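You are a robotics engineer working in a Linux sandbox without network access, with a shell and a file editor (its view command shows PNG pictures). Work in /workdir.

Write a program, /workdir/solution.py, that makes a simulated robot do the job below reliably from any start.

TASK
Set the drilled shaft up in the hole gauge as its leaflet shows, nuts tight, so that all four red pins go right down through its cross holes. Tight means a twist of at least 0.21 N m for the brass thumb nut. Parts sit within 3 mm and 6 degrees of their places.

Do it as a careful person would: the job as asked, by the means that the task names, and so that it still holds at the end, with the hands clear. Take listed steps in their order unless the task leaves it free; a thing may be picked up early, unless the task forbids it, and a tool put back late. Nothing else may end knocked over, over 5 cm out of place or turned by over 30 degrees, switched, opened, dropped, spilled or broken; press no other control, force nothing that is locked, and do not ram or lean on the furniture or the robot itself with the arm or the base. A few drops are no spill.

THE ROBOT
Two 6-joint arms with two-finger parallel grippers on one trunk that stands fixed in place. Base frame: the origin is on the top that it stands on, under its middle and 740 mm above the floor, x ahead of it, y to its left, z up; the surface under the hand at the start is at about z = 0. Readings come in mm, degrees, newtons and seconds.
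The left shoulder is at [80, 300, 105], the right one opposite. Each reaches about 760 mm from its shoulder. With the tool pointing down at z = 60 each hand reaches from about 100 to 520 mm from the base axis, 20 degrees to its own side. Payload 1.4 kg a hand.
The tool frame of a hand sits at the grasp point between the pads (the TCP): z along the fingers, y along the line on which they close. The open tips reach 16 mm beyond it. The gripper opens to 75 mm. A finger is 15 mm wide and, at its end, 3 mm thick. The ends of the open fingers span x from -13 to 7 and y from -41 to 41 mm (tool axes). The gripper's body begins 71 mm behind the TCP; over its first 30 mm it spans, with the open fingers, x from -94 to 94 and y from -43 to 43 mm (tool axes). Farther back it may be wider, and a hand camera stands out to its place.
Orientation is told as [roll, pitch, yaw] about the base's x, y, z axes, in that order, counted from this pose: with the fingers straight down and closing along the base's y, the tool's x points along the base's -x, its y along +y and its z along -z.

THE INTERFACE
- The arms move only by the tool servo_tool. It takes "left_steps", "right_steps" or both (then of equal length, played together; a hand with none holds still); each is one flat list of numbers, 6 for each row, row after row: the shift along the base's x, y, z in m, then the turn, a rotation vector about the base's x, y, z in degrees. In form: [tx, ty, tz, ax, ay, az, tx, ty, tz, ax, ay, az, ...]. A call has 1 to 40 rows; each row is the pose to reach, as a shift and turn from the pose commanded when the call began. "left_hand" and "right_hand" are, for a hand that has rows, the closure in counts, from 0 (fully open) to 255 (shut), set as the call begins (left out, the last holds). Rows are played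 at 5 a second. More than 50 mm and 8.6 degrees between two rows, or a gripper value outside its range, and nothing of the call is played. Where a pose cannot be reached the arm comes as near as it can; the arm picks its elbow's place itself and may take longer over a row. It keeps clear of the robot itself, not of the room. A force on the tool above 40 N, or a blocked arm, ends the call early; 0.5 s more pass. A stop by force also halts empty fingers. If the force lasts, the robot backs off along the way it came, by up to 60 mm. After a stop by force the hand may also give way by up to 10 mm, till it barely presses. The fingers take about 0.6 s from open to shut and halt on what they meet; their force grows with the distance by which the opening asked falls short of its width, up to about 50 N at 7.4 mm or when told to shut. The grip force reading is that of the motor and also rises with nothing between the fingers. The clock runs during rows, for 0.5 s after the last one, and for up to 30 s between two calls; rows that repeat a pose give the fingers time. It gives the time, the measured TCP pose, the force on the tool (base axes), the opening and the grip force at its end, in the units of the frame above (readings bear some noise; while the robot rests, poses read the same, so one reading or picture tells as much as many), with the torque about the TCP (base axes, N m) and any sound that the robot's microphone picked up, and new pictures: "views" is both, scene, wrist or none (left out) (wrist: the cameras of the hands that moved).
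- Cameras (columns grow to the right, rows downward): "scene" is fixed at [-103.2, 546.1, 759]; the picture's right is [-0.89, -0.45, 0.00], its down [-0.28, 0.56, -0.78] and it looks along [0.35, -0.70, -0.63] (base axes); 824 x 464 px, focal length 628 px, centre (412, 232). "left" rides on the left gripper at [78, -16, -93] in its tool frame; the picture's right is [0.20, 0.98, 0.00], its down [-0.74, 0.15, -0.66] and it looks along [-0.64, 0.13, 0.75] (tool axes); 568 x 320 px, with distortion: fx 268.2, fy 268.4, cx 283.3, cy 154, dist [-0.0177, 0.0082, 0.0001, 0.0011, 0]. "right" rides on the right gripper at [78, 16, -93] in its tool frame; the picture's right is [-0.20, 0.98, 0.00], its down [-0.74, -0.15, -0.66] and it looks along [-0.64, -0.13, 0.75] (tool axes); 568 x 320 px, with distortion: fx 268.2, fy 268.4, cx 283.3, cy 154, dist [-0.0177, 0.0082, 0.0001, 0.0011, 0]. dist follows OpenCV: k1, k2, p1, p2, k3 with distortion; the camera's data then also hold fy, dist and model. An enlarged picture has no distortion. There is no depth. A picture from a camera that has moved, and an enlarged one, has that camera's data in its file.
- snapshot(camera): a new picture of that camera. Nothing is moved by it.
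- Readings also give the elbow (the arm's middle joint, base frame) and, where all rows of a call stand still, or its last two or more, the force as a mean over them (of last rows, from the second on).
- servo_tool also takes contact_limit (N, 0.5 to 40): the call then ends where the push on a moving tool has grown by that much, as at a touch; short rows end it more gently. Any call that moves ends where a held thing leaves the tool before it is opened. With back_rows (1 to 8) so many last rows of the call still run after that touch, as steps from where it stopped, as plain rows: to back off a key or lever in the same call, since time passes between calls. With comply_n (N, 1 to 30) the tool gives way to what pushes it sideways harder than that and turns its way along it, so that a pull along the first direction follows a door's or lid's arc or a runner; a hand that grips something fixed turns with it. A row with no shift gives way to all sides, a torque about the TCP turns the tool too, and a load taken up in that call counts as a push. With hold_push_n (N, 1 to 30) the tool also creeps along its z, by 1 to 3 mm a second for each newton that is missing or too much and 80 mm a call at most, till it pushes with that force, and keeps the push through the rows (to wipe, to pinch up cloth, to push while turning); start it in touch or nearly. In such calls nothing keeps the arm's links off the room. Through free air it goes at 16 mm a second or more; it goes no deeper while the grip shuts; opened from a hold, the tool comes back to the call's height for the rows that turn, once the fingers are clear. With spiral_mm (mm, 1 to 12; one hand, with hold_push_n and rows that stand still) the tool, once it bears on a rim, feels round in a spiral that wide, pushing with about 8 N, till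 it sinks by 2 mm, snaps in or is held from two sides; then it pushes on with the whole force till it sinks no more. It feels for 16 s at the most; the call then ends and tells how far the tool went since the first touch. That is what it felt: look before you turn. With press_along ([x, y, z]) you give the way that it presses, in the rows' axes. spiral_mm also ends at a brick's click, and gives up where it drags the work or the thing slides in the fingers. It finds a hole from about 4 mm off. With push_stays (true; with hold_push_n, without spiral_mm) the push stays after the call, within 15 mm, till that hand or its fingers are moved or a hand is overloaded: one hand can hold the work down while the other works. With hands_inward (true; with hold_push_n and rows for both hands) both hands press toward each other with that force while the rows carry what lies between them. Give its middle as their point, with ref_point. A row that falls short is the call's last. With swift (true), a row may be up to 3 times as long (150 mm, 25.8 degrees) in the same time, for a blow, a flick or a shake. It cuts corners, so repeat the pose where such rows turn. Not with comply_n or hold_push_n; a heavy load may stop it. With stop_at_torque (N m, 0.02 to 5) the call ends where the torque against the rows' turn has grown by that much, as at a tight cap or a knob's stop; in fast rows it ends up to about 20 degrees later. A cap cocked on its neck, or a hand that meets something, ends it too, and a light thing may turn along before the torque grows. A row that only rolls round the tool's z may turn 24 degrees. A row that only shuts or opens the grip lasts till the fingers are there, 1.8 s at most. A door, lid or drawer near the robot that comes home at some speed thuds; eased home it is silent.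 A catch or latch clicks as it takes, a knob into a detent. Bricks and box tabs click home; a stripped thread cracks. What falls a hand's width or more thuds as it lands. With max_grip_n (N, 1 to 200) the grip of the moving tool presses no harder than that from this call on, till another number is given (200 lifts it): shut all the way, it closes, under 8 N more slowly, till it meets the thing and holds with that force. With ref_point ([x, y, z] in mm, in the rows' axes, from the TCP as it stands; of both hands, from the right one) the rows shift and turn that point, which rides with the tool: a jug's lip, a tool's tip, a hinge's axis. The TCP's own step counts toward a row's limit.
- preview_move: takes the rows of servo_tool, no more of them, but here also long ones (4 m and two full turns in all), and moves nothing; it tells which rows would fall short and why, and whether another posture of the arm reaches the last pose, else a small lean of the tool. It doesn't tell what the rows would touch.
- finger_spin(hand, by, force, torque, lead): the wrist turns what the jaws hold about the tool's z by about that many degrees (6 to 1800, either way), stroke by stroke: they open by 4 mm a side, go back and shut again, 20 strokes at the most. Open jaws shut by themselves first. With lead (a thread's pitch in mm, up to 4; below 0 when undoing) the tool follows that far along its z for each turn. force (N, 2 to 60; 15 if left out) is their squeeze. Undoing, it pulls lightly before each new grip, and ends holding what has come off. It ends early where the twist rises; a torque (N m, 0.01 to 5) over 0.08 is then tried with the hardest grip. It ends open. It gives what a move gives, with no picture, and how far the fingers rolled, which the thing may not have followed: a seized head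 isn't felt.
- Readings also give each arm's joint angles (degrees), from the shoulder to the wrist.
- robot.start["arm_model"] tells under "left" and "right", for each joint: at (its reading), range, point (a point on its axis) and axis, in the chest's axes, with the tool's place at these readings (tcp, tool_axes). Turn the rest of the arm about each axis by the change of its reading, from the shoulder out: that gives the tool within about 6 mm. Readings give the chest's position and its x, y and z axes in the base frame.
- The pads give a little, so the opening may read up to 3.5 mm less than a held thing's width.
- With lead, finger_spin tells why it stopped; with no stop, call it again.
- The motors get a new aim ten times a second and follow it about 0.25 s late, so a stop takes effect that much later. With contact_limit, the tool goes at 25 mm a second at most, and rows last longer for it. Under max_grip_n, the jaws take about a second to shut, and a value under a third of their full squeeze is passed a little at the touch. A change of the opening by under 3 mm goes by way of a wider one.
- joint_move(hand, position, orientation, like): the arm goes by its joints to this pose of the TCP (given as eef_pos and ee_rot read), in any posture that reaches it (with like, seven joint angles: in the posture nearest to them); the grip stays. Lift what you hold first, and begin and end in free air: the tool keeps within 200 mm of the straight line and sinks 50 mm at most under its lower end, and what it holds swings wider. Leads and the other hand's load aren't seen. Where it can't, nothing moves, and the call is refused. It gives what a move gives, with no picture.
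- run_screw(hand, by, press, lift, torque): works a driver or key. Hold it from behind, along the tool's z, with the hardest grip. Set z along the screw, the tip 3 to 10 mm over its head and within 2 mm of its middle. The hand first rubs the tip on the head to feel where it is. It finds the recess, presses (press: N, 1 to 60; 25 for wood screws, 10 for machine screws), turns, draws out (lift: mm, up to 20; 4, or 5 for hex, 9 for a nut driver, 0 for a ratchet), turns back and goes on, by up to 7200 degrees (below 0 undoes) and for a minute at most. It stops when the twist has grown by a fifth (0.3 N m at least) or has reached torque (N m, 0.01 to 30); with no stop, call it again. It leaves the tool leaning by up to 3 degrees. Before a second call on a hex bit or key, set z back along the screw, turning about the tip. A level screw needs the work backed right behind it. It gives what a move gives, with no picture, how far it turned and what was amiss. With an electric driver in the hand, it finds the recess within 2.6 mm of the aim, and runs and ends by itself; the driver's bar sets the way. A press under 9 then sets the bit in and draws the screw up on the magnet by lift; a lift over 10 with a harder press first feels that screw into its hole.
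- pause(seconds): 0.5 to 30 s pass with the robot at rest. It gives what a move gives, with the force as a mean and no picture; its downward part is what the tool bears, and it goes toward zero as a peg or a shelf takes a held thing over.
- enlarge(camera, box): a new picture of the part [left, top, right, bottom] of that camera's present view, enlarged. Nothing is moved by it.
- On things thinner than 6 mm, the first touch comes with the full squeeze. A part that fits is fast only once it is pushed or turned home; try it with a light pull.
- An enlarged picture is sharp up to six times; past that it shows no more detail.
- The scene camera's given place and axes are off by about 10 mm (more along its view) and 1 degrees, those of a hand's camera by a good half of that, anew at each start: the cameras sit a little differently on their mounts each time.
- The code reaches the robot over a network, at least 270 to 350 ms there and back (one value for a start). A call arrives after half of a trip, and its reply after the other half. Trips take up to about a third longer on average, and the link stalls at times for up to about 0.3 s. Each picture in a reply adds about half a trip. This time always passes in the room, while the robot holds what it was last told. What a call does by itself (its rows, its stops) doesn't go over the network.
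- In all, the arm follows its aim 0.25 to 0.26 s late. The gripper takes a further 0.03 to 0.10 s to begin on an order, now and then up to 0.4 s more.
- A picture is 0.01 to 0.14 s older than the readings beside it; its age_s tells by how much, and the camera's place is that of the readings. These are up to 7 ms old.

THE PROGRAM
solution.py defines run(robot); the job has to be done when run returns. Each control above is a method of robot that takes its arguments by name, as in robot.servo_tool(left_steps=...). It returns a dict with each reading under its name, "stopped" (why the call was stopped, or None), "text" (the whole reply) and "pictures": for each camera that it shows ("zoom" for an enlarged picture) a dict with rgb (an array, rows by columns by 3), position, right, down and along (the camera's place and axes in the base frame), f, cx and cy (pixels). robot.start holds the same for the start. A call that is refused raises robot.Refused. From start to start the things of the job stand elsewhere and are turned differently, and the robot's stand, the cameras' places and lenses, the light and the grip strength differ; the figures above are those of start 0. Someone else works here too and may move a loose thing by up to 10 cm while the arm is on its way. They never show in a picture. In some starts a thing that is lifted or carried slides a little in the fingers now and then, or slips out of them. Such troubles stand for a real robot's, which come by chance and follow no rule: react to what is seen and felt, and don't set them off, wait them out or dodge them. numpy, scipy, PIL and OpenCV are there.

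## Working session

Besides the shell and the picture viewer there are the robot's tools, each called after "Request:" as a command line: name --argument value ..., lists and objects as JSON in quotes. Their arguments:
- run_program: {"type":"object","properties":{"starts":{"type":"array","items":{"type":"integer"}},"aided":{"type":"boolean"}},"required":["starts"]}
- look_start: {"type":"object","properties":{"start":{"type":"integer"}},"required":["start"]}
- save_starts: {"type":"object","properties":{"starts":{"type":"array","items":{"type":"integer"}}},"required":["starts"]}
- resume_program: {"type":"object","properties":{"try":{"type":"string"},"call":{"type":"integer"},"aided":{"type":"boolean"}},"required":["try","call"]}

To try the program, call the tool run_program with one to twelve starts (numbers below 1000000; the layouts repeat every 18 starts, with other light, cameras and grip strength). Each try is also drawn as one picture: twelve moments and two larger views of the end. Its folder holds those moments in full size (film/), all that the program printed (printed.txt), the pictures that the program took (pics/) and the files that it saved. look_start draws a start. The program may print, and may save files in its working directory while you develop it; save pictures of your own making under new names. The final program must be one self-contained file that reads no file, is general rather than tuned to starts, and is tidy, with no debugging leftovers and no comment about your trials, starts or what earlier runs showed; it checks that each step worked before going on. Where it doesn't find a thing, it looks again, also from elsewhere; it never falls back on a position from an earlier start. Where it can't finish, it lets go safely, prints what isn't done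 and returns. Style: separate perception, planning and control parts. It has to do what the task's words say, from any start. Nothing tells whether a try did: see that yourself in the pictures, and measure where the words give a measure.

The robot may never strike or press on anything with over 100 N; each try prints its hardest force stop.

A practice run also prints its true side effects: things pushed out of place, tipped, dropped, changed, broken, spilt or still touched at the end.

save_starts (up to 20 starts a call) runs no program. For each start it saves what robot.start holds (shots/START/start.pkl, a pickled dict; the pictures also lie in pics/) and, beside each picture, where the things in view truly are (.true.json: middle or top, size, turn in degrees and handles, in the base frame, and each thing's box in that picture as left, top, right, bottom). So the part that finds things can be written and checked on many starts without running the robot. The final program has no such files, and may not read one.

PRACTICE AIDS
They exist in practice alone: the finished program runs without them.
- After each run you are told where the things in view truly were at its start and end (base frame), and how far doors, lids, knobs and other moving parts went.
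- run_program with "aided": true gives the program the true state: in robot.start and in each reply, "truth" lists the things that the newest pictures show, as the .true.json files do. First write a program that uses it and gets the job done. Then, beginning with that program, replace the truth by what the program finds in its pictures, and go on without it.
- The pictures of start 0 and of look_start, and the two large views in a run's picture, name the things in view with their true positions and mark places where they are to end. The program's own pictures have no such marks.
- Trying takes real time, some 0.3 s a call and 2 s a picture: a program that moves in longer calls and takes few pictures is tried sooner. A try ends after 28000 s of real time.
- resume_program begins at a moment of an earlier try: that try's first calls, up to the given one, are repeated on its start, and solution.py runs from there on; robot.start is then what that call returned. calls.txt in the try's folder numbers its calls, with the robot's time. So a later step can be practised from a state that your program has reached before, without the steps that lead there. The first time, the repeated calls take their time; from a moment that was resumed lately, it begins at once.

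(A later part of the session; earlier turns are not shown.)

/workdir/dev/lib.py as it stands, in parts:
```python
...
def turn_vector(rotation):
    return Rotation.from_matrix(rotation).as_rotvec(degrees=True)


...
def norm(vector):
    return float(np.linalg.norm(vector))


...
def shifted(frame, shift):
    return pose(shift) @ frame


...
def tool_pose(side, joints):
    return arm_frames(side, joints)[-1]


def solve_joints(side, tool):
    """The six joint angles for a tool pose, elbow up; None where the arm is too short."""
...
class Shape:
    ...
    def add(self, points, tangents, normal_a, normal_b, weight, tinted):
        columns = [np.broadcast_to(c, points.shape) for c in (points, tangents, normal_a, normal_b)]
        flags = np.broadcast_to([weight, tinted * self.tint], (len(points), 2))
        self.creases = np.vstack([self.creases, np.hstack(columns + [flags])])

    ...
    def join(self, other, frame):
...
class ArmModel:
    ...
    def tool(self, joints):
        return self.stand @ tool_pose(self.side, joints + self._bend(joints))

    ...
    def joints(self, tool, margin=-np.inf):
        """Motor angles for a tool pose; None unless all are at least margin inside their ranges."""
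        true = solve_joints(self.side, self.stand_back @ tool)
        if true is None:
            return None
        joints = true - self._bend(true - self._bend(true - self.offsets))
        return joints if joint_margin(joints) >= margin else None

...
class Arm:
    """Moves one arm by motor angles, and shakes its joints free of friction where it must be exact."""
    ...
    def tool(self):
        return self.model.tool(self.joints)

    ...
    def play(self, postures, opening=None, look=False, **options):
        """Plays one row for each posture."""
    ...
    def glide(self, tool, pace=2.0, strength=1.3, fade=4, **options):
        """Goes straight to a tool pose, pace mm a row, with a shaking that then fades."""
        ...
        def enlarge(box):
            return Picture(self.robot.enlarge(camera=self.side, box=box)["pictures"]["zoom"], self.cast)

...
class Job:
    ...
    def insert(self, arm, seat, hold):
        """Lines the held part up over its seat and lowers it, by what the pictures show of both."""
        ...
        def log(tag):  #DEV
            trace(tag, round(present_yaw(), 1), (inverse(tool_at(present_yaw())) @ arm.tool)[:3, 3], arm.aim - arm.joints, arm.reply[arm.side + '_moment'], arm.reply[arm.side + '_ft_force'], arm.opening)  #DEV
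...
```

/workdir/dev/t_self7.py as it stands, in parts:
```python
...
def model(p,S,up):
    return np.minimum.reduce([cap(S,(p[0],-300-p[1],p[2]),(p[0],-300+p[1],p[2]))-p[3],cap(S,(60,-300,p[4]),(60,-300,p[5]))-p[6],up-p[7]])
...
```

```bash
cd /workdir; sed -n '120,126p' runs/022_start37/calls.txt | cut -c1-200; cat > solution.py <<'E'
import numpy as np
from PIL import Image
def run(robot):
    r=robot.pause(seconds=1)
    print({k:v for k,v in r.items() if k.startswith('right')})
    print(robot.start['text'][:900])
    p=robot.snapshot(camera='scene')['pictures']['scene'];Image.fromarray(p['rgb']).save('s.png')
    P=np.array(r['right_eef_pos'])+(0,0,110)-p['position'];u=p['cx']+p['f']*(P@p['right'])/(P@p['along']);v=p['cy']+p['f']*(P@p['down'])/(P@p['along'])
    box=[int(max(u-180,0)),int(max(v-110,0)),int(max(u-180,0))+360,int(max(v-110,0))+220]
    Image.fromarray(robot.enlarge(camera='scene',box=box)['pictures']['zoom']['rgb']).save('z.png')
E
```

```text
120 350.1 s servo_tool
121 353.0 s servo_tool
122 353.6 s enlarge
123 358.2 s servo_tool
124 358.8 s enlarge
125 363.4 s servo_tool
126 364.0 s enlarge
```

Request:
resume_program --try "022_start37" --call 123

```text
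start 37: the program ran to its end; ended at 351 s after 3 calls; force stops 0; side effects: none; picture: runs/023_start37/film.png
truly, at the start (base frame, mm): vee block middle [245.0, -375.0, 15.0], turned 54.0 degrees; vee block middle [161.0, -71.0, 15.0], turned 151.0 degrees; drilled shaft middle [421.0, 4.0, 21.0], turned -111.0 degrees; gauge bar middle [411.0, -346.0, 6.0], turned -107.0 degrees; check pin middle [168.0, 79.0, 7.0], turned -93.0 degrees; check pin middle [336.0, 107.0, 30.0], turned 95.0 degrees; check pin middle [173.0, 30.0, 7.0], turned 37.0 degrees; check pin middle [339.0, 63.0, 30.0], turned 95.0 degrees; brass thumb nut middle [286.0, -317.0, 8.0], turned -164.0 degrees; brass thumb nut middle [182.0, -400.0, 8.0], turned -101.0 degrees; roller shaft middle [382.0, 318.0, 75.0], turned 90.0 degrees; long pillar middle [382.0, 206.0, 52.0], turned 90.0 degrees; toothed pulley middle [322.0, 318.0, 15.0], turned 90.0 degrees; kitting board middle [292.0, 262.0, 17.0], turned -90.0 degrees; short sleeve middle [262.0, 318.0, 23.0], turned 90.0 degrees; feed roller middle [262.0, 262.0, 19.0], turned 90.0 degrees
truly, at the end (base frame, mm): vee block middle [286.0, -171.0, 33.0], turned 90.0 degrees; vee block middle [287.0, -49.0, 33.0], turned 90.0 degrees; drilled shaft middle [421.0, 4.0, 21.0], turned -111.0 degrees; gauge bar middle [411.0, -346.0, 6.0], turned -107.0 degrees; check pin middle [168.0, 79.0, 7.0], turned -93.0 degrees; check pin middle [336.0, 107.0, 30.0], turned 95.0 degrees; check pin middle [173.0, 30.0, 7.0], turned 37.0 degrees; check pin middle [339.0, 63.0, 30.0], turned 95.0 degrees; brass thumb nut middle [286.0, -317.0, 8.0], turned -164.0 degrees; single shaft rest middle [421.0, 4.0, 12.0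], turned -111.0 degrees; feed unit base middle [261.0, 460.0, 63.0], turned -90.0 degrees; pin holder middle [316.0, 84.0, 18.0], turned -85.0 degrees; roller shaft middle [382.0, 318.0, 75.0], turned 90.0 degrees; short sleeve middle [262.0, 318.0, 23.0], turned 90.0 degrees; top plate middle [381.0, 460.0, 5.0], turned -90.0 degrees; long pillar middle [382.0, 206.0, 52.0], turned 90.0 degrees
{'right_eef_pos': [445.9, 47.9, 100.9], 'right_ee_rot': [-9.9, -17.2, 74.5], 'right_ft_force': [-6.4, -6.9, -4.7], 'right_mean force': [-6.83, -6.81, -4.77], 'right_moment': [0.45, -0.52, 0.02], 'right_gripper_width': 29.8, 'right_finger_force': 0.1, 'right_joint angles': [44.4, 54.9, 0.0, 29.6, 75.7, 90.2, -28.7], 'right_elbow': [230.9, -135.0, 256.6]}
clock: 347.4
left_eef_pos: [278.2, 452.9, 168.2]
left_ee_rot: [0.6, -14.7, 34.6]
left_ft_force: [0.9, 0.7, 0.8]
left_mean force: [0.67, 0.86, 0.33]
left_moment: [-0.02, 0.0, -0.02]
left_gripper_width: 65.6
left_finger_force: 0.2
left_joint angles: [-34.6, -4.5, 0.0, 98.3, 71.4, 90.6, 0.0]
left_elbow: [57.1, 299.3, 369.2]
right_eef_pos: [443.0, 44.7, 105.0]
right_ee_rot: [-9.7, -16.8, 74.5]
right_ft_force: [-6.9, -7.2, -4.7]
right_mean force: [-6.4, -5.99, -4.05]
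right_moment: [0.4, -0.49, 0.0]
right_gripper_width: 29.8
right_finger_force: 0.0
right_joint angles: [44.4, 54.1, 0.0, 30.0, 76.5, 90.2, -28.7]
right_elbow: [225.9, -134.3, 259.5]
right joints allow a turn about the tool's z of: [10.0, -90.0]
chest position: [0.1, -0.0, 105.0]
chest axes: [[1.0, 0.0, 0.0], [0.0, 1.0, 0.0], [0.0, 0.0, 1.0]]
```

View /workdir/runs/023_start37/z.png

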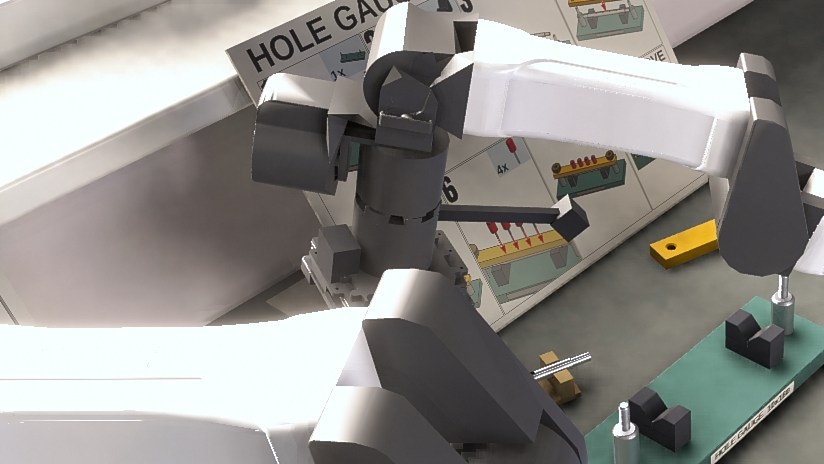

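```bash
cd /workdir/runs; python3 - <<'E'
import pickle,numpy as np,glob
np.set_printoptions(precision=1,suppress=True,linewidth=200)
rows=[]
for f in sorted(glob.glob('0[12]*/plays.pkl')):
    try: P=pickle.load(open(f,'rb'))
    except Exception: continue
    R=[np.r_[p[5],p[6]] for p in P if len(p)>=7 and np.shape(p[5])==(6,)]
    if not R: continue
    R=np.array(R);S=[p[1] for p in P if len(p)>=7 and np.shape(p[5])==(6,)]
    out=[]
    for side in('left','right'):
        Q=R[[s==side for s in S]]
        if not len(Q): continue
        bad=Q[(Q[:,9]-Q[:,3]<-4)]
        out.append('%s max %.1f bad %d %s'%(side,Q[:,9].max(),len(bad),bad[len(bad)//2,6:] if len(bad) else ''))
    print(f[:12],' | '.join(out))
E
```

```text
012_start4/p right max 85.8 bad 0 
013_start0/p left max 83.7 bad 0  | right max 83.6 bad 0 
013_start12/ left max 85.1 bad 0  | right max 87.3 bad 1 [ 14.5  -3.6 157.9 -50.1  17.8 -20.5]
013_start16/ left max 84.0 bad 0  | right max 85.4 bad 5 [116.2 -12.2 127.4  69.6 110.5 -21.1]
013_start4/p left max 85.7 bad 0  | right max 84.5 bad 0 
013_start5/p left max 84.0 bad 0  | right max 83.7 bad 0 
013_start7/p left max 85.9 bad 0  | right max 84.7 bad 0 
015_start0/p left max 83.8 bad 0  | right max 85.9 bad 0 
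015_start12/ left max 87.0 bad 0  | right max 84.2 bad 0 
015_start20/ left max 85.4 bad 0  | right max 83.9 bad 0 
015_start22/ left max 85.3 bad 0  | right max 86.1 bad 0 
015_start23/ left max 84.4 bad 0  | right max 85.7 bad 0 
015_start34/ left max 85.2 bad 0  | right max 85.0 bad 0 
017_start1/p left max 87.1 bad 0  | right max 86.3 bad 0 
017_start12/ left max 85.7 bad 0  | right max 86.0 bad 0 
017_start20/ left max 86.3 bad 0  | right max 87.2 bad 0 
017_start23/ left max 85.8 bad 0  | right max 86.1 bad 0 
020_start38/ left max 86.1 bad 0  | right max 83.2 bad 0 
020_start42/ left max 85.9 bad 0  | right max 85.6 bad 0 
020_start45/ left max 86.8 bad 0  | right max 83.7 bad 0 
020_start46/ left max 84.6 bad 0  | right max 84.2 bad 0 
020_start49/ left max 86.0 bad 0  | right max 84.5 bad 0 
020_start51/ left max 87.1 bad 0  | right max 85.7 bad 0 
021_start38/ left max 86.6 bad 0  | right max 72.9 bad 0 
022_start36/ left max 84.8 bad 0  | right max 83.5 bad 0 
022_start37/ left max 86.2 bad 0  | right max 83.7 bad 20 [ 43.8  56.6  28.   75.1  89.6 -27.5]
022_start39/ left max 85.4 bad 0  | right max 85.9 bad 0 
022_start40/ left max 86.2 bad 0  | right max 83.7 bad 0 
022_start41/ left max 84.5 bad 0  | right max 85.7 bad 0 
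022_start64/ left max 86.1 bad 0  | right max 84.6 bad 0 
```

```bash
cd /workdir/dev; python3 - <<'E'
from lib import *
import pickle
np.set_printoptions(precision=1,suppress=True,linewidth=200)
P=pickle.load(open('/workdir/runs/022_start37/plays.pkl','rb'))
for p in P:
    if 352<p[0]<390 or 880<p[0]<910:
        a,b=tool_pose(p[1],p[5]),tool_pose(p[1],p[6])
        print(round(p[0]),p[3],a[:3,3],b[:3,3]-a[:3,3],turn_vector(b[:3,:3]@a[:3,:3].T),p[6])
import glob
rows=[]
for f in sorted(glob.glob('/workdir/runs/0[12]*/plays.pkl')):
    P=pickle.load(open(f,'rb'))
    for p in P:
        if len(p)>=7 and np.shape(p[5])==(6,) and p[5][2]<36 and p[5][3]>72: rows.append((f[14:26],p[1],p[5],p[6]-p[5]))
from collections import Counter
print(Counter(r[:2] for r in rows))
seen=set()
for r in sorted(rows,key=lambda r:r[2][2]-r[2][3]):
    if r[:2] not in seen: seen.add(r[:2]);print(*r)
E
```

```text
353 glide [ 279.3 -141.4   85.7] [ 0.3 -2.6  1. ] [-0.6 -0.3 -0.1] [ 47.8  10.5 104.4  70.4  99.5 -44.4]
358 follow [415.4  21.2  85.6] [26.  22.4 18.3] [ 6.1 -7.7  0.3] [ 44.4  53.8  30.8  76.4  90.2 -28.5]
363 follow [427.8   0.6  86.6] [ 1.7 -1.9  0.3] [-1.6  0.1 -0.3] [ 37.3  42.2  55.   67.8  77.1 -32.7]
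370 follow [326.  -14.9 154.7] [ 0.9 -2.  -0.2] [ 0.1  0.3 -0.2] [ 65.4  15.2  92.   65.9 121.7 -95.7]
374 follow [413.3  33.3 113.7] [ 0.8 -3.   5.5] [ 0.5 -1.5 -0.2] [  52.6   40.2   55.5   79.1  104.4 -112.5]
384 follow [416.6  18.2  84.9] [41.8 37.6 14.7] [  8.8 -10.8   0.4] [ 44.   56.9  26.6  74.1  89.9 -28.6]
388 follow [365.1 -34.7 156.5] [ 1.8 -0.3  2.8] [ 0.3 -0.1 -0.5] [ 52.3  26.9  66.7  82.4 103.4 -82.1]
881 follow [365.1 -34.7 156.5] [ 1.9 -1.   1.5] [ 0.1 -0.1 -0.6] [ 52.3  27.   66.9  82.4 103.6 -82. ]
890 follow [416.7  22.   87.1] [29.9 27.   7.6] [ 6.3 -7.9  0.4] [ 44.4  55.6  29.7  75.3  89.9 -28.7]
895 glide [421.   23.6  67.6] [40.1 34.5 10. ] [ 8.3 -9.7 -0.1] [ 43.5  59.5  26.4  73.2  88.3 -28.9]
899 glide [420.8  24.7  43.2] [19.4 12.2  0.4] [ 2.7 -4.5 -0.3] [ 43.5  60.4  31.5  76.3  88.7 -28.7]
901 grip [420.8  24.7  43.2] [20.9 13.1  2.9] [ 3.1 -5.  -0.3] [ 43.5  60.1  31.6  75.9  88.8 -28.8]
904 glide [421.4  22.8  89.6] [41.8 37.  12.5] [  8.7 -10.2  -0.2] [ 43.5  57.   26.1  72.9  88.4 -28.8]
908 follow [365.1 -34.7 156.5] [ 1.5 -0.6  3.7] [ 0.5 -0.2 -0.6] [ 52.3  26.7  66.8  82.4 103.4 -81.9]
Counter({('022_start37/', 'right'): 19, ('015_start34/', 'left'): 4, ('017_start1/p', 'right'): 3, ('015_start0/p', 'left'): 2, ('015_start23/', 'left'): 1})
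015_start0/p left [65.2 51.8 17.4 79.3 70.5 26.4] [ 0.3 -2.2  5.1 -2.9  0.5 -0.2]
022_start37/ right [ 43.6  56.8  28.1  85.9  88.6 -28.1] [ -0.2  -1.   -0.5 -12.    0.8   0.1]
015_start34/ left [52.6 55.3 24.2 77.1 53.8 73.9] [ 0.4  1.1 -0.7  0.6  0.7 -0.3]
017_start1/p right [ 43.8  50.   25.3  74.6  88.7 -28.2] [0. 0. 0. 0. 0. 0.]
015_start23/ left [ 76.2  46.8  30.6  76.5  75.2 -30.9] [-0.1 -1.1  1.2 -0.   0.3  0.4]
```

```bash
cd /workdir; cat > solution.py <<'E'
import sys
sys.path.insert(0,'/workdir/dev')
from lib import *
np.set_printoptions(precision=1,suppress=True,linewidth=200)
def run(robot):
    class R:
        start=dict(robot.snapshot(camera='right'));start.update({k:v for k,v in robot.pause(seconds=.5).items() if k!='pictures'})
    a=Arm(R,'right');a.robot=robot
    j=np.array([44.3,55.5,31.,84.3,89.2,-28.1]);a.command=tool_pose('right',j)
    def go(j,n=5):
        print('pre',robot.preview_move(right_steps=np.r_[(tool_pose('right',j)[:3,3]-a.command[:3,3])/1000,turn_vector(tool_pose('right',j)[:3,:3]@a.command[:3,:3].T)].tolist())['text'][:150].replace('\n','|'))
        try: a.play(list(np.linspace(a.aim,j,n))+[j]*3)
        except Trouble as t: print(t,[v for k,v in a.reply.items() if 'reach' in k])
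        print(j,a.joints-j,a.reply['right_ft_force'],a.reply['right_moment'])
    go(j);go(j+(0,0,0,-6,0,0));go(j+(0,0,0,-12,0,0));go(j);go(j+(0,-10,0,0,0,0));go(j+(0,-10,10,0,0,0));go(j+(0,-20,20,0,0,0));go(j+(0,-10,0,0,0,0));go(j+(0,-10,0,0,0,-30));go(j+(-10,-10,0,0,0,0))
E
```

```text
(no output)
```

Request:
resume_program --try "022_start37" --call 123

```text
start 37: the program ran to its end; ended at 377 s after 22 calls; force stops 0; side effects: none; picture: runs/024_start37/film.png
truly, at the start (base frame, mm): vee block middle [245.0, -375.0, 15.0], turned 54.0 degrees; vee block middle [161.0, -71.0, 15.0], turned 151.0 degrees; drilled shaft middle [421.0, 4.0, 21.0], turned -111.0 degrees; gauge bar middle [411.0, -346.0, 6.0], turned -107.0 degrees; check pin middle [168.0, 79.0, 7.0], turned -93.0 degrees; check pin middle [336.0, 107.0, 30.0], turned 95.0 degrees; check pin middle [173.0, 30.0, 7.0], turned 37.0 degrees; check pin middle [339.0, 63.0, 30.0], turned 95.0 degrees; brass thumb nut middle [286.0, -317.0, 8.0], turned -164.0 degrees; brass thumb nut middle [182.0, -400.0, 8.0], turned -101.0 degrees; roller shaft middle [382.0, 318.0, 75.0], turned 90.0 degrees; long pillar middle [382.0, 206.0, 52.0], turned 90.0 degrees; toothed pulley middle [322.0, 318.0, 15.0], turned 90.0 degrees; kitting board middle [292.0, 262.0, 17.0], turned -90.0 degrees; short sleeve middle [262.0, 318.0, 23.0], turned 90.0 degrees; feed roller middle [262.0, 262.0, 19.0], turned 90.0 degrees
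truly, at the end (base frame, mm): vee block middle [286.0, -171.0, 33.0], turned 90.0 degrees; vee block middle [287.0, -49.0, 33.0], turned 90.0 degrees; drilled shaft middle [421.0, 4.0, 21.0], turned -111.0 degrees; gauge bar middle [411.0, -346.0, 6.0], turned -107.0 degrees; check pin middle [168.0, 79.0, 7.0], turned -93.0 degrees; check pin middle [336.0, 107.0, 30.0], turned 95.0 degrees; check pin middle [173.0, 30.0, 7.0], turned 37.0 degrees; check pin middle [339.0, 63.0, 30.0], turned 95.0 degrees; brass thumb nut middle [286.0, -317.0, 8.0], turned -164.0 degrees; feed unit base middle [261.0, 460.0, 63.0], turned -90.0 degrees; single shaft rest middle [421.0, 4.0, 12.0], turned -111.0 degrees; roller shaft middle [382.0, 318.0, 75.0], turned 90.0 degrees; short sleeve middle [262.0, 318.0, 23.0], turned 90.0 degrees; top plate middle [381.0, 460.0, 5.0], turned -90.0 degrees; toothed pulley middle [322.0, 318.0, 15.0], turned 90.0 degrees; bronze bush middle [202.0, 318.0, 17.0], turned 90.0 degrees
pre every row is in reach
[ 44.3  55.5  31.   84.3  89.2 -28.1] [ 0.1 -0.5 -1.6 -8.5  1.  -0.5] [-6.7, -5.5, -4.7] [0.49, -0.51, 0.01]
pre every row is in reach
[ 44.3  55.5  31.   78.3  89.2 -28.1] [ 0.1  0.2 -2.4 -2.9  0.9 -0.4] [-3.7, -3.8, -2.9] [0.26, -0.35, 0.0]
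pre every row is in reach
[ 44.3  55.5  31.   72.3  89.2 -28.1] [ 0.1  0.8 -3.7  1.3  1.  -0.2] [-5.9, -4.5, -2.4] [0.07, -0.13, 0.03]
pre every row is in reach
[ 44.3  55.5  31.   84.3  89.2 -28.1] [ 0.1  1.8 -4.  -8.7  0.6 -0.2] [1.7, 1.6, -1.0] [0.52, -0.49, 0.05]
pre every row is in reach
[ 44.3  45.5  31.   84.3  89.2 -28.1] [-0.   2.  -3.2 -7.5  0.8 -0.1] [-2.0, -3.1, -6.1] [0.48, -0.5, -0.02]
pre every row is in reach
[ 44.3  45.5  41.   84.3  89.2 -28.1] [ 0.   1.4 -2.3 -4.   0.5 -0.1] [3.5, 3.6, 1.0] [0.25, -0.29, 0.02]
pre every row is in reach
[ 44.3  35.5  51.   84.3  89.2 -28.1] [ 0.1  1.2 -1.7 -2.   0.6 -0.1] [3.9, 3.2, 1.8] [0.12, -0.16, -0.02]
pre every row is in reach
[ 44.3  45.5  31.   84.3  89.2 -28.1] [ 0.  -0.2 -1.7 -7.2  0.8 -0. ] [-6.5, -6.7, -6.0] [0.46, -0.45, 0.0]
pre every row is in reach
[ 44.3  45.5  31.   84.3  89.2 -58.1] [ 0.1  1.  -2.1 -6.5  0.9  0.7] [1.7, 2.4, -0.1] [0.37, -0.36, -0.04]
pre every row is in reach
a move was refused: row 2 steps farther than a row can; nothing moved []
[ 34.3  45.5  31.   84.3  89.2 -28.1] [ 10.1   1.   -2.1  -6.5   0.9 -29.3] [1.7, 2.4, -0.1] [0.37, -0.36, -0.04]
```

```bash
cd /workdir/dev; python3 - <<'E'
import pickle,glob,numpy as np
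np.set_printoptions(precision=1,suppress=True,linewidth=200)
R=[];N=[]
for f in sorted(glob.glob('/workdir/runs/0[12]*/plays.pkl')):
    for p in pickle.load(open(f,'rb')):
        if len(p)>=7 and np.shape(p[5])==(6,) and np.abs(p[5]-p[6]).max()>0 and p[3] in('follow','glide'): R.append(np.r_[p[5],p[6]]);N.append(f[14:25]+p[1][0])
R=np.array(R);N=np.array(N)
print('wrist shortfall, rows elbow, columns wrist aim')
W=[55,65,70,74,77,80,83,90]
print('     ',W)
for lo,hi in((15,30),(30,36),(36,42),(42,48),(48,55),(55,65),(65,80),(80,110)):
    out=[]
    for a,b in zip(W,W[1:]):
        m=(R[:,2]>=lo)&(R[:,2]<hi)&(R[:,3]>=a)&(R[:,3]<b)
        out.append('%5.1f(%3d/%2d)'%(np.median(R[m,9]-R[m,3]),m.sum(),len(set(N[m]))) if m.any() else ' '*13)
    print('%3d-%3d'%(lo,hi),*out)
m=(R[:,2]<50)&(R[:,3]>78)&(N!='022_start37r')
for r,n in list(zip(R[m],N[m]))[:25]: print(n,r[:6],r[6:]-r[:6])
E
python3 - <<'E'
import pickle,glob
f=glob.glob('/workdir/shots/*/start.pkl')[0]
s=pickle.load(open(f,'rb'));m=s['arm_model']['right']
print({k:v for k,v in m.items() if k not in('tcp','tool_axes')} if isinstance(m,dict) else m)
E
```

```text
wrist shortfall, rows elbow, columns wrist aim
      [55, 65, 70, 74, 77, 80, 83, 90]
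 15- 30                                            -1.1(  1/ 1)  -1.1(  2/ 2)               -11.5( 14/ 1)
 30- 36                              -0.6(  1/ 1)   0.8(  2/ 2)                -4.5(  1/ 1)  -9.4(  3/ 1)
 36- 42                -1.1(  1/ 1)  -1.1(  1/ 1)  -0.1(  2/ 2)  -0.2(  4/ 3)  -0.0(  4/ 2)  -0.0( 11/ 9)
 42- 48  -0.3(  2/ 2)                 2.6(  2/ 1)   1.6(  2/ 2)   0.1(  3/ 3)   0.1(  7/ 5)  -0.2( 20/ 8)
 48- 55   0.0(  2/ 2)   1.7(  3/ 1)   0.6(  6/ 3)   0.6( 10/ 6)   0.1(  5/ 5)   0.1( 34/15)   0.0( 42/12)
 55- 65  -0.0( 25/ 6)   0.0( 17/ 7)   0.2( 44/17)   0.0( 42/20)   0.0( 44/21)   0.2( 58/22)   0.0( 62/15)
 65- 80   0.1(199/24)   0.1(167/39)   0.1(184/42)   0.1( 90/31)   0.1( 97/32)   0.2(122/38)  -0.0(121/56)
 80-110   0.2(660/51)   0.2(727/51)   0.3(1029/59)   0.1(281/47)   0.0(187/47)  -0.0(125/40)   0.0( 45/20)
013_start4/l [ 34.4  50.6  48.2  85.4  84.9 -56.8] [ 0.   0.2 -0.1  0.  -0.2  0. ]
013_start4/r [ 48.6  47.5  46.9  81.6  74.3 100.7] [-0.1  0.2 -1.   0.6  0.1 -0.1]
013_start7/l [ 57.9  50.2  48.2  85.9  85.8 -29. ] [-0.  -0.8  0.5 -0.2 -0.1 -0.1]
013_start7/l [ 57.9  49.4  48.7  85.7  85.7 -29.1] [-0.   0.1 -0.3  0.3 -0.2 -0.1]
015_start0/l [62.7 33.6 39.  79.2 70.1 22.7] [-0.3 -0.3  0.1  0.1  0.5 -0.4]
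015_start0/l [65.2 51.8 17.4 79.3 70.5 26.4] [ 0.3 -2.2  5.1 -2.9  0.5 -0.2]
015_start20l [ 59.8  46.7  48.   85.1  89.  -32.5] [-0.1 -0.  -0.4  0.3  0.2 -0.2]
015_start20l [ 59.8  46.8  49.9  83.4  88.6 -32.6] [-0.3  0.6 -0.2 -0.  -0.2  0. ]
015_start20l [ 59.5  47.1  49.3  83.9  88.1 -32.9] [ 0.   0.2 -0.7  0.8  0.1 -0.2]
015_start20l [ 59.4  46.9  49.6  83.7  88.1 -33. ] [ 0.   0.3 -0.2 -0.3 -0.2 -0.1]
015_start20l [ 59.5  47.1  49.2  83.9  88.3 -32.8] [ 0.   0.2 -0.2  0.   0.1  0.1]
015_start20l [ 59.5  46.8  49.7  83.6  88.2 -32.8] [-0.1 -0.1  0.2 -0.   0.1  0. ]
015_start20l [ 59.5  47.   49.6  83.7  88.2 -32.8] [-0.  -0.1  0.3 -0.  -0.2 -0.1]
015_start22l [ 77.9  52.6  39.3  83.8 104.4  75.2] [-0.2 -0.7  0.1  0.  -0.1 -0.3]
015_start22l [ 77.9  56.4  37.3  84.7 105.3  74.4] [-0.   0.   0.2 -0.1 -0.   0.1]
015_start22l [ 77.2  55.7  43.9  78.6 105.2  73.7] [-0.1 -0.2  0.4  0.1 -0.1 -0.2]
015_start22l [ 77.2  56.8  37.3  84.1 105.2  73.7] [ 0.1  0.7 -0.3  0.6 -0.1 -0.2]
015_start22r [ 42.8  52.6  37.5  85.3  74.8 102.7] [-0.3 -0.  -1.4  0.8  0.2 -0.2]
015_start22r [ 43.9  54.5  38.8  82.9  74.6 100. ] [ 0.1  0.3 -1.5  1.  -0.3  0.2]
015_start22r [ 44.4  51.2  40.7  81.3  74.1 100.6] [-0.1  0.6 -0.4  0.2 -0.   0. ]
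015_start23l [ 84.9  44.4  39.5  79.1  94.2 -73.9] [-0.2  0.5  0.9 -0.6  0.  -0.1]
015_start34l [48.5 41.  38.8 82.4 51.  38. ] [ 0.3 -0.9  1.3 -0.9  0.8  0.4]
015_start34l [ 87.3  40.4  38.6  82.  126.9 -99. ] [-0.5  0.5 -0.1 -0.2 -0.6 -0.3]
015_start34l [83.3 48.  36.2 84.1 89.4 54.2] [ 0.2 -1.1  2.7 -1.2 -0.1 -0.2]
017_start1/l [ 43.7  39.2  38.6  85.1  76.7 -60.5] [ 0.1  0.9 -1.  -0.4 -0.   0. ]
{'at': [0.41, 26.18, 0.0, 73.32, 82.83, 89.7, 0.81], 'range': [[-148.0, 173.0], [-88.0, 118.0], [0.0, 0.0], [2.0, 175.0], [-88.0, 88.0], [2.0, 178.0], [-118.0, 118.0]], 'point': [[60.0, -300.0, -40.9], [80.0, -299.8, 0.0], [80.0, -299.8, 0.0], [196.5, -299.0, 237.0], [448.0, -297.2, 255.7], [484.4, -296.9, 180.2], [443.5, -297.0, 146.5]], 'axis': [[0.0, 0.0, 1.0], [-0.0072, 1.0, 0.0], [0.0, 0.0, 0.0], [-0.0072, 1.0, 0.0], [-0.0072, 1.0, 0.0], [-0.9991, -0.0072, 0.0407], [-0.0407, 0.0049, -0.9992]], 'slides': [False, False, False, False, False, False, False]}
```

```bash
cd /workdir/dev; python3 - <<'E'
from lib import *
import pickle,glob,re
from collections import defaultdict
np.set_printoptions(precision=1,suppress=True,linewidth=200)
E=[];N=[]
for f in sorted(glob.glob('/workdir/runs/02[02]*/plays.pkl')+glob.glob('/workdir/runs/017*/plays.pkl')):
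    for p in pickle.load(open(f,'rb')):
        if p[3]=='follow':
            a,b=tool_pose(p[1],p[5]),tool_pose(p[1],p[6]);E.append((norm(a[:3,3]-b[:3,3]),np.abs(p[5]-p[6]).max(),p[2]));N.append((f[14:25],round(p[0]),p[1],p[5],p[6]-p[5],p[2]))
E=np.array(E);ok=E[:,2]<40;print(len(E),np.percentile(E[ok,:2],[50,90,99,99.5],axis=0))
for i in np.argsort(-E[:,0]*ok)[:32]:
    if N[i][0]!='022_start37' or E[i,0]<30: print(E[i,0].round(),*N[i])
for f in sorted(glob.glob('/workdir/runs/02[02]*/log.txt')):
    d=defaultdict(list)
    for l in open(f):
        m=re.match(r' *(\d+) +confirm .* s(\d\.\d+) v(\d\.\d+)',l)
        if m and float(m[3])>.5: d[int(m[1])].append(float(m[2]))
    print(f[14:25],len(d),[(t,s) for t,s in d.items() if len(s)>1 and np.median(s)<.6][:3])
E
```

```text
1837 [[ 3.8  0.9]
 [ 7.7  1.7]
 [47.4 10.1]
 [51.5 11.8]]
53.0 017_start1/ 545 right [ 57.2  29.4  73.6  68.1 121.9 -99.2] [ 4.1 -5.3 12.   2.5  8.7  9.6] 10
53.0 017_start1/ 667 right [ 60.9  27.7  72.4  73.1  88.5 -59.6] [ 3.5 -2.2  4.4  7.6  3.9  5.3] 25
50.0 017_start1/ 475 right [-35.  -5. 100.  70.  90.   0.] [-12.3   8.6  -7.8  10.   -5.9 -13.5] 21
50.0 017_start1/ 657 right [ 25.   -3.5 102.1  81.1  74.8  35.9] [-11.   -4.9   8.8   4.5  -7.8 -12.4] 7
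49.0 017_start1/ 640 right [ 34.9  -0.8 109.4  72.3 121.5 -83.1] [ 0.6 -2.3  7.2  5.   6.5  7.6] 21
49.0 017_start1/ 536 right [ 90.3  -2.6 109.4  72.8 121.4 -83.2] [10.8  2.4  2.4 11.   4.7 19.8] 38
49.0 017_start1/ 568 right [-35.  -5. 100.  70.  90.   0.] [-12.4   8.   -7.4   9.9  -6.2 -12.7] 37
47.0 017_start1/ 650 right [ 20.4 -25.8 110.8  74.7  89.1  27. ] [-17.8  -1.3   1.    9.  -12.4 -18.1] 26
46.0 017_start1/ 630 right [-13.7   0.  100.6  74.   89.8 -30.7] [-8.8  4.5 -3.8  8.4 -0.  -7.2] 12
44.0 017_start1/ 554 right [ 88.4   6.9  92.1  76.5 121.9 -90.6] [ 9.1  1.6  3.2  9.8  7.8 17. ] 10
31.0 020_start51 395 left [ 69.9  19.5 101.8  61.   89.6   9.6] [ 2.8 -4.6  2.3 -0.3 -4.3 -0.8] 18
18.0 017_start1/ 716 right [40.4 27.  71.3 60.2 88.5 26. ] [-1.4 -3.1  2.7  1.  -3.5  0. ] 26
17.0 017_start1/ 704 right [-23.2   7.3  95.2  61.9  71.3  99.6] [-3.  -3.8  4.3 -2.  -2.2 -1.8] 17
16.0 017_start1/ 679 right [ 70.5  -4.8 112.1  74.3 121.  -80.4] [ 2.4  0.8 -1.1  5.4  0.9  5.8] 17
16.0 017_start1/ 693 right [ 58.2  -3.6 105.7  57.9 104.8  91.6] [-0.1 -4.4  3.6 -0.8 -1.8 -0.6] 36
15.0 017_start1/ 730 right [  50.6   30.1   70.8   60.4  106.2 -112.6] [ 1.1 -1.1  1.2  2.3  2.4  2.8] 30
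14.0 020_start51 1676 left [74.8 26.9 82.7 65.6 89.3  0.8] [ 0.3 -1.2 -1.1  0.9 -1.8 -0.5] 30
020_start38 25 []
020_start42 29 []
020_start45 59 []
020_start46 0 []
020_start49 17 []
020_start51 53 []
022_start36 21 []
022_start37 105 [(388, [0.07, 0.18, 0.26]), (495, [0.26, 0.19, 0.48]), (516, [0.33, 0.19, 0.27])]
022_start39 30 []
022_start40 15 []
022_start41 27 []
022_start64 20 []
```

```bash
cd /workdir/runs; grep -E " short \[|calibrated right" 017_start1/log.txt | cut -c1-330 | head -5;  awk '$1>=385 && $1<=400' 020_start51/log.txt | cut -c1-160 | head
```

```text
  31 calibrated right 2 0.18 frame [264.8, -106.1, 0.0] -90.4 off [0.2, 0.3, 0.5, 3.5, 0.4, 3.9] mount [-2.9, -3.8, -5.1, 0.1, -0.1, -0.0]
  57 calibrated right 11 0.62 frame [260.8, -107.9, 0.0] -90.4 off [0.0, 0.3, -1.0, 5.9, 0.1, 3.5] mount [-2.9, -4.0, -5.4, 0.0, -0.1, 0.1]
 465 short ['row 21 (row 21: joint 4 at its end (1 is at the shoulder); short by 27.0 mm and 5.0 degrees)'] [43.8, 50.0, 25.3, 74.6, 88.7, -28.2]
 468 short ['row 4 (row 4: joint 4 at its end (1 is at the shoulder); short by 4.0 mm and 1.0 degrees)'] [43.6, 48.4, 27.5, 76.5, 88.5, -28.9]
 675 short ['row 11 (row 11: joint 4 at its end (1 is at the shoulder); short by 16.0 mm and 7.0 degrees)'] [41.6, 19.4, 84.0, 84.5, 85.6, -33.5]
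 387 short ['row 7 (row 7: joint 4 at its end (1 is at the shoulder); short by 3.0 mm and 1.0 degrees)'] [63.4, 46.8, 45.8, 84.6, 94.2, -28.3]
 387 TROUBLE the left arm fell short of a pose
 395     load shaft s0.57 v0.47  [-0.4, -0.3, 0.0, -1.1, 1.4, 0.8] #96
```

```bash
cd /workdir/dev; python3 - <<'E'
from lib import *
import pickle
np.set_printoptions(precision=1,suppress=True,linewidth=200)
for run,a0,a1 in(('020_start51',378,440),('017_start1',455,560)):
  P=pickle.load(open('/workdir/runs/%s/plays.pkl'%run,'rb'))
  for p in P:
    if a0<p[0]<a1:
        a,b=tool_pose(p[1],p[5]),tool_pose(p[1],p[6])
        print(round(p[0]),p[1][0],p[2],p[3],p[4],a[:3,3],b[:3,3]-a[:3,3],turn_vector(b[:3,:3]@a[:3,:3].T),p[6][2:4])
E
```

```text
380 l 12 glide settle [278.  -73.   79.9] [4.8 0.2 1.3] [-0.2 -1.   0.8] [45.1 84.9]
384 l 11 glide settle [277.5 -73.2  79.7] [5.3 0.4 0.9] [-0.4 -1.4  0.6] [45.5 84.6]
387 l 13 glide draw_away [283.  -72.4  94.7] [0. 0. 0.] [0. 0. 0.] [45.8 84.6]
390 l 10 glide draw_away [283.1 -71.9 115.1] [-28.5  -0.9   1.9] [-0.1  5.2 -3.7] [46.8 87.1]
395 l 18 follow dropping [153.5  19.5  39.4] [-27.   -1.7  15.1] [-3.9  3.3 -3.4] [104.1  60.7]
399 l 13 glide settle [153.6  19.6  29.6] [-29.    0.8   9.4] [-3.2  3.7 -3.6] [108.1  56.3]
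405 l 23 glide set_down [153.5  19.4  18.6] [-10.1  -1.1   4.1] [-1.4  1.3 -1.2] [107.4  54.4]
408 l 12 glide let_go [143.4  18.3  22.7] [-7.4 -1.   1.6] [-1.   1.2 -0.7] [108.1  54. ]
410 l 3 grip let_go [143.4  18.3  22.7] [-7.6 -1.   1.6] [-0.9  1.1 -0.7] [108.1  54. ]
412 l 10 glide draw_away [146.5  17.4  67.9] [-8.9 -0.7  0.8] [-1.1  1.5 -1. ] [100.9  63.7]
420 l 26 follow dropping [277.9 452.6 162.9] [-6.8 -0.3  4.5] [-1.3 -0.9 -1.2] [99.9 71.2]
428 r 32 follow dropping [145.3  41.3  66.6] [ 2.2  0.4 10.5] [ 1.2 -0.8 -0.5] [80.2 74.2]
433 r 17 glide settle [132.1  39.2  48. ] [ 0.9 -1.8  4.1] [ 0.1 -0.4 -0. ] [97.9 56.5]
437 r 16 glide pick [133.9  40.4  24. ] [-0.9  0.7  3.3] [0.3 0.  0.3] [100.7  51.4]
460 l 28 follow dropping [277.9 452.6 162.9] [ 2.2 -1.3  4.9] [ 0.3  0.3 -0.5] [98.4 71.2]
465 r 24 follow dropping [455.   55.6 166.8] [0. 0. 0.] [0. 0. 0.] [25.3 74.6]
466 r 3 grip recover [455.   55.6 166.8] [ -7.3  -7.  -23.8] [-3.5  3.6  0.1] [26.9 76.6]
468 r 10 glide draw_away [446.7  44.7 166.7] [0. 0. 0.] [0. 0. 0.] [27.5 76.5]
475 r 21 follow dropping [ 277.9 -452.6  162.9] [-35.8 -34.9  -2.1] [9.2 5.2 2. ] [92.2 80. ]
483 l 35 follow dropping [423.3  10.3  76.3] [ 0.2  0.3 -1.4] [0.2 0.6 0.4] [57.8 73.4]
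488 l 14 glide settle [424.9   4.2  59.9] [ 0.  -1.   3.7] [-0.4 -0.2 -0. ] [71.2 59. ]
492 l 16 glide pick [424.4  -2.9  37. ] [-0.6  0.1  3.8] [-0.4 -0.1  0.1] [74.3 54.5]
495 l 9 glide pick [425.3  -1.6  37.1] [ 0.2  1.2 -1.1] [0.2 0.3 0. ] [76.6 52.2]
498 l 3 grip pick [425.3  -1.6  37.1] [ 0.2  1.3 -1.1] [0.3 0.2 0.1] [76.6 52.3]
500 l 11 glide draw_away [425.6  -1.4  57.1] [-2.1  3.  -5.7] [0.8 0.9 0.2] [73.4 56.6]
503 l 6 dropping travel [417.8 -10.8 135.8] [1.3 2.6 0.2] [ 0.2 -0.1 -0.2] [50.8 76.3]
504 l 2 dropping travel [394.3 -35.3 136.1] [3.  1.9 6. ] [-0.5 -0.7  0.1] [46.4 78.1]
506 l 3 grip dropping [394.3 -35.3 136.1] [2.9 2.1 5.2] [-0.3 -0.5 -0. ] [45.9 78.5]
508 l 3 grip recover [394.3 -35.3 136.1] [2.3 0.9 5.5] [-0.2 -0.5 -0.1] [45.4 78.8]
511 l 10 glide draw_away [395.3 -21.8 179.4] [ 3.1 -3.9 -1.7] [-0.3 -0.3 -0. ] [37.6 84.7]
514 l 15 follow dropping [311.4   3.6 144. ] [ 1.1 -0.5 -1.6] [0.1 1.2 0.7] [90.  68.3]
528 l 39 follow dropping [277.9 452.6 162.9] [1.3 0.3 2.3] [ 0.5  0.6 -0.4] [99.  70.7]
536 r 38 follow dropping [182.7 -43.3 162. ] [-34.  -34.7  -0.8] [-3.9 -7.1 -5. ] [111.8  83.8]
545 r 10 follow dropping [402.4   0.9 149.4] [-36.7 -37.9  -0.9] [-7.1 -5.2 -4.3] [85.6 70.6]
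554 r 10 follow dropping [194.2  15.  196.8] [-31.6 -31.   -1. ] [-4.2 -8.6 -4.3] [95.3 86.3]
```

```bash
cd /workdir; cat > solution.py <<'E'
import sys
sys.path.insert(0,'/workdir/dev')
from lib import *
np.set_printoptions(precision=1,suppress=True,linewidth=200)
def run(robot):
    class R:
        start=dict(robot.snapshot(camera='right'));print([k for k in start if k.startswith('right')]);start.update({k:v for k,v in robot.pause(seconds=.5).items() if k!='pictures'})
    a=Arm(R,'right');a.robot=robot
    j=np.array([44.3,55.5,31.,84.3,89.2,-28.1]);a.command=tool_pose('right',j)
    def show(t): print(t,a.command[:3,3],a.read[:3,3]-a.command[:3,3],turn_vector(a.read[:3,:3]@a.command[:3,:3].T),a.joints[2:4],a.reply['right_moment'])
    def go(t,j,n=8,rest=2):
        try: a.play(list(np.linspace(solve_joints('right',a.command),j,n))+[j]*rest)
        except Trouble as e: print(e,[v for k,v in a.reply.items() if 'reach' in k],[k for k in a.reply if 'right' not in k and 'left' not in k])
        show(t)
    f=np.array([44.3,25,70.,65,89.2,-28.1])
    go('free',f,14);go('back',j+(0,-10,0,0,0,0),14);go('limit',j+(0,-10,0,8,0,0));go('free',f,14)
    go('hold',f,2,10);go('hold',f,2,10)
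    for k in range(2): a.glide(a.model.tool(f),4,2.2,9);show('dither')
    a.glide(shifted(a.model.tool(f),-20*Z),1.5);show('slow')
    a.glide(a.model.tool(f),1.5);show('slow')
    go('move',f+(-10,0,0,0,0,0))
E
```

```text
(no output)
```

Request:
resume_program --try "022_start37" --call 123

```text
start 37: the program ran to its end; ended at 389 s after 13 calls; force stops 0; side effects: none; picture: runs/025_start37/film.png
truly, at the start (base frame, mm): vee block middle [245.0, -375.0, 15.0], turned 54.0 degrees; vee block middle [161.0, -71.0, 15.0], turned 151.0 degrees; drilled shaft middle [421.0, 4.0, 21.0], turned -111.0 degrees; gauge bar middle [411.0, -346.0, 6.0], turned -107.0 degrees; check pin middle [168.0, 79.0, 7.0], turned -93.0 degrees; check pin middle [336.0, 107.0, 30.0], turned 95.0 degrees; check pin middle [173.0, 30.0, 7.0], turned 37.0 degrees; check pin middle [339.0, 63.0, 30.0], turned 95.0 degrees; brass thumb nut middle [286.0, -317.0, 8.0], turned -164.0 degrees; brass thumb nut middle [182.0, -400.0, 8.0], turned -101.0 degrees; roller shaft middle [382.0, 318.0, 75.0], turned 90.0 degrees; long pillar middle [382.0, 206.0, 52.0], turned 90.0 degrees; toothed pulley middle [322.0, 318.0, 15.0], turned 90.0 degrees; kitting board middle [292.0, 262.0, 17.0], turned -90.0 degrees; short sleeve middle [262.0, 318.0, 23.0], turned 90.0 degrees; feed roller middle [262.0, 262.0, 19.0], turned 90.0 degrees
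truly, at the end (base frame, mm): vee block middle [286.0, -171.0, 33.0], turned 90.0 degrees; vee block middle [287.0, -49.0, 33.0], turned 90.0 degrees; drilled shaft middle [421.0, 4.0, 21.0], turned -111.0 degrees; gauge bar middle [411.0, -346.0, 6.0], turned -107.0 degrees; check pin middle [168.0, 79.0, 7.0], turned -93.0 degrees; check pin middle [336.0, 107.0, 30.0], turned 95.0 degrees; check pin middle [173.0, 30.0, 7.0], turned 37.0 degrees; check pin middle [339.0, 63.0, 30.0], turned 95.0 degrees; brass thumb nut middle [286.0, -317.0, 8.0], turned -164.0 degrees; brass thumb nut middle [182.0, -400.0, 8.0], turned -101.0 degrees; feed unit base middle [261.0, 460.0, 63.0], turned -90.0 degrees; hole gauge base middle [286.0, -110.0, 39.0], turned -90.0 degrees; single shaft rest middle [421.0, 4.0, 12.0], turned -111.0 degrees; roller shaft middle [382.0, 318.0, 75.0], turned 90.0 degrees; short sleeve middle [262.0, 318.0, 23.0], turned 90.0 degrees; top plate middle [381.0, 460.0, 5.0], turned -90.0 degrees
[]
free [378.2 -15.2 143.3] [ 1.4 -1.2  0.9] [-1.5 -0.  -0.2] [67.9 66.9] [-0.07, 0.01, -0.01]
back [412.8  18.6 165.6] [24.7 20.4 13.4] [ 5.1 -6.5 -0.1] [29.3 77.5] [0.42, -0.46, 0.01]
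the right arm fell short of a pose ['row 5 (row 5: joint 4 at its end (1 is at the shoulder); short by 4.0 mm and 1.0 degrees)'] ['stopped', 'text', 'clock', 'chest position', 'chest axes', 'pictures']
limit [432.8  35.2 168. ] [0. 0. 0.] [0. 0. 0.] [30.4 78.5] [0.43, -0.48, 0.01]
free [378.2 -15.2 143.3] [-30.2 -29.2  -6.1] [-6.9  7.  -0.1] [70.7 74.3] [-0.04, 0.01, -0.05]
hold [378.2 -15.2 143.3] [-30.2 -29.3  -6.1] [-6.9  7.  -0.1] [70.7 74.3] [-0.05, 0.01, -0.03]
hold [378.2 -15.2 143.3] [-30.3 -29.4  -6.1] [-6.9  7.  -0.1] [70.8 74.3] [-0.06, 0.0, -0.01]
dither [378.2 -15.2 143.3] [-30.  -30.8  -3.8] [-6.4  6.6  0. ] [71.4 73.8] [0.01, 0.02, 0.0]
dither [378.2 -15.2 143.3] [-30.  -30.8  -3.7] [-6.2  6.5 -0.1] [71.7 73.5] [-0.02, 0.02, 0.02]
slow [378.1 -14.9 123.4] [-31.3 -30.5  -3.8] [-6.4  6.7 -0. ] [76.8 69.1] [-0.01, 0.03, -0.04]
slow [378.2 -15.2 143.3] [-31.2 -31.   -2.8] [-6.2  6.6 -0.1] [71.7 73.7] [0.0, 0.0, -0.01]
move [422.8 -74.8 143.3] [-33.9 -30.   -1.4] [-5.1  7.1  0.1] [72.1 73.6] [0.02, 0.01, -0.04]
```

```bash
cd /workdir; cat > solution.py <<'E'
import sys
sys.path.insert(0,'/workdir/dev')
from lib import *
np.set_printoptions(precision=1,suppress=True,linewidth=200)
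def run(robot):
    class R:
        start=dict(robot.snapshot(camera='right'));start.update({k:v for k,v in robot.pause(seconds=.5).items() if k!='pictures'})
    a=Arm(R,'right');a.robot=robot
    j=np.array([44.3,55.5,31.,84.3,89.2,-28.1]);a.command=tool_pose('right',j)
    def show(t): print(t,a.command[:3,3],a.read[:3,3]-a.command[:3,3],turn_vector(a.read[:3,:3]@a.command[:3,:3].T),a.joints[2:4],a.reply['right_moment'])
    def go(t,j,n=8,rest=2):
        try: a.play(list(np.linspace(solve_joints('right',a.command),j,n))+[j]*rest)
        except Trouble as e: print(e)
        show(t)
    f=np.array([44.3,15,80.,75,89.2,-28.1]);g=f+(0,0,0,12.5,0,0)
    go('free',f,14);go('near',g)
    for rows in([g+(0,0,0,8,0,0)]*3,[g,g+(0,0,0,8,0,0),g,g-(0,0,0,8,0,0)]):
        try: a.play(rows)
        except Trouble as e: print([(k,v) for k,v in a.reply.items() if 'reach' in k],a.reply['stopped'],a.reply['text'][-300:])
        a.command=tool_pose('right',g+(0,0,0,8,0,0));show('limit')
        go('free',f);a.glide(a.model.tool(f),4,2.2,9);show('dither');a.command=a.read;go('near',g)
E
```

```text
(no output)
```

Request:
resume_program --try "022_start37" --call 123

```text
start 37: the program ran to its end; ended at 377 s after 12 calls; force stops 0; side effects: none; picture: runs/026_start37/film.png
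truly, at the start (base frame, mm): vee block middle [245.0, -375.0, 15.0], turned 54.0 degrees; vee block middle [161.0, -71.0, 15.0], turned 151.0 degrees; drilled shaft middle [421.0, 4.0, 21.0], turned -111.0 degrees; gauge bar middle [411.0, -346.0, 6.0], turned -107.0 degrees; check pin middle [168.0, 79.0, 7.0], turned -93.0 degrees; check pin middle [336.0, 107.0, 30.0], turned 95.0 degrees; check pin middle [173.0, 30.0, 7.0], turned 37.0 degrees; check pin middle [339.0, 63.0, 30.0], turned 95.0 degrees; brass thumb nut middle [286.0, -317.0, 8.0], turned -164.0 degrees; brass thumb nut middle [182.0, -400.0, 8.0], turned -101.0 degrees; roller shaft middle [382.0, 318.0, 75.0], turned 90.0 degrees; long pillar middle [382.0, 206.0, 52.0], turned 90.0 degrees; toothed pulley middle [322.0, 318.0, 15.0], turned 90.0 degrees; kitting board middle [292.0, 262.0, 17.0], turned -90.0 degrees; short sleeve middle [262.0, 318.0, 23.0], turned 90.0 degrees; feed roller middle [262.0, 262.0, 19.0], turned 90.0 degrees
truly, at the end (base frame, mm): vee block middle [286.0, -171.0, 33.0], turned 90.0 degrees; vee block middle [287.0, -49.0, 33.0], turned 90.0 degrees; drilled shaft middle [421.0, 4.0, 21.0], turned -111.0 degrees; gauge bar middle [411.0, -346.0, 6.0], turned -107.0 degrees; check pin middle [168.0, 79.0, 7.0], turned -93.0 degrees; check pin middle [173.0, 30.0, 7.0], turned 37.0 degrees; check pin middle [339.0, 63.0, 30.0], turned 95.0 degrees; brass thumb nut middle [286.0, -317.0, 8.0], turned -164.0 degrees; brass thumb nut middle [182.0, -400.0, 8.0], turned -101.0 degrees; hole gauge base middle [286.0, -110.0, 39.0], turned -90.0 degrees; feed unit base middle [261.0, 460.0, 63.0], turned -90.0 degrees; roller shaft middle [382.0, 318.0,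 75.0], turned 90.0 degrees; short sleeve middle [262.0, 318.0, 23.0], turned 90.0 degrees; top plate middle [381.0, 460.0, 5.0], turned -90.0 degrees; toothed pulley middle [322.0, 318.0, 15.0], turned 90.0 degrees; bronze bush middle [202.0, 318.0, 17.0], turned 90.0 degrees
free [317.  -74.9 154.8] [ 2.4 -0.1  3.7] [-1.3 -0.2  0.1] [77.6 76.9] [-0.06, -0.01, 0.01]
near [ 279.2 -111.8  159.8] [10.6  8.6 -1.9] [ 1.5 -2.2  0.2] [79.3 85. ] [0.17, -0.15, 0.02]
[('right hand out of reach, approached as far as the arm can', 'row 1 (row 1: joint 4 at its end (1 is at the shoulder); short by 34.0 mm and 8.0 degrees)')] None ut of reach, approached as far as the arm can: row 1 (row 1: joint 4 at its end (1 is at the shoulder); short by 34.0 mm and 8.0 degrees)
right joints allow a turn about the tool's z of: [150.0, -90.0]
chest position: [0.1, -0.0, 105.0]
chest axes: [[1.0, 0.0, 0.0], [0.0, 1.0, 0.0], [0.0, 0.0, 1.0]]
limit [ 255.8 -134.6  169. ] [ 33.9  31.4 -11.1] [ 7.1 -8.   0.2] [79.3 85. ] [0.14, -0.13, -0.03]
free [317.  -74.9 154.8] [24.5 20.2 -8.6] [ 4.6 -5.9 -0.2] [83.  64.9] [-0.03, -0.03, 0.01]
dither [317.  -74.9 154.8] [24.  20.2 -8.2] [ 5.  -6.3 -0.2] [83.7 64.2] [-0.02, -0.03, 0.03]
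near [ 279.2 -111.8  159.8] [ 6.8  7.4 -0.7] [ 2.1 -1.9  0.1] [80.2 84.9] [0.16, -0.15, -0.02]
[('right hand out of reach, approached as far as the arm can', 'row 2 (row 2: joint 4 at its end (1 is at the shoulder); short by 33.0 mm and 8.0 degrees)')] None ut of reach, approached as far as the arm can: row 2 (row 2: joint 4 at its end (1 is at the shoulder); short by 33.0 mm and 8.0 degrees)
right joints allow a turn about the tool's z of: [150.0, -90.0]
chest position: [0.1, -0.0, 105.0]
chest axes: [[1.0, 0.0, 0.0], [0.0, 1.0, 0.0], [0.0, 0.0, 1.0]]
limit [ 255.8 -134.6  169. ] [29.9 30.6 -9.8] [ 7.6 -7.7  0.2] [80.1 84.9] [0.13, -0.1, -0.04]
free [317.  -74.9 154.8] [ 22.7  21.6 -10.8] [ 5.1 -5.5 -0.1] [83.7 64.3] [-0.03, 0.04, 0.04]
dither [317.  -74.9 154.8] [20.6 22.6 -9.9] [ 5.6 -5.3  0. ] [84.  64.2] [0.01, 0.02, 0.02]
near [ 279.2 -111.8  159.8] [ 7.   9.8 -0.8] [ 2.4 -1.8  0.2] [79.7 84.9] [0.15, -0.1, -0.01]
```

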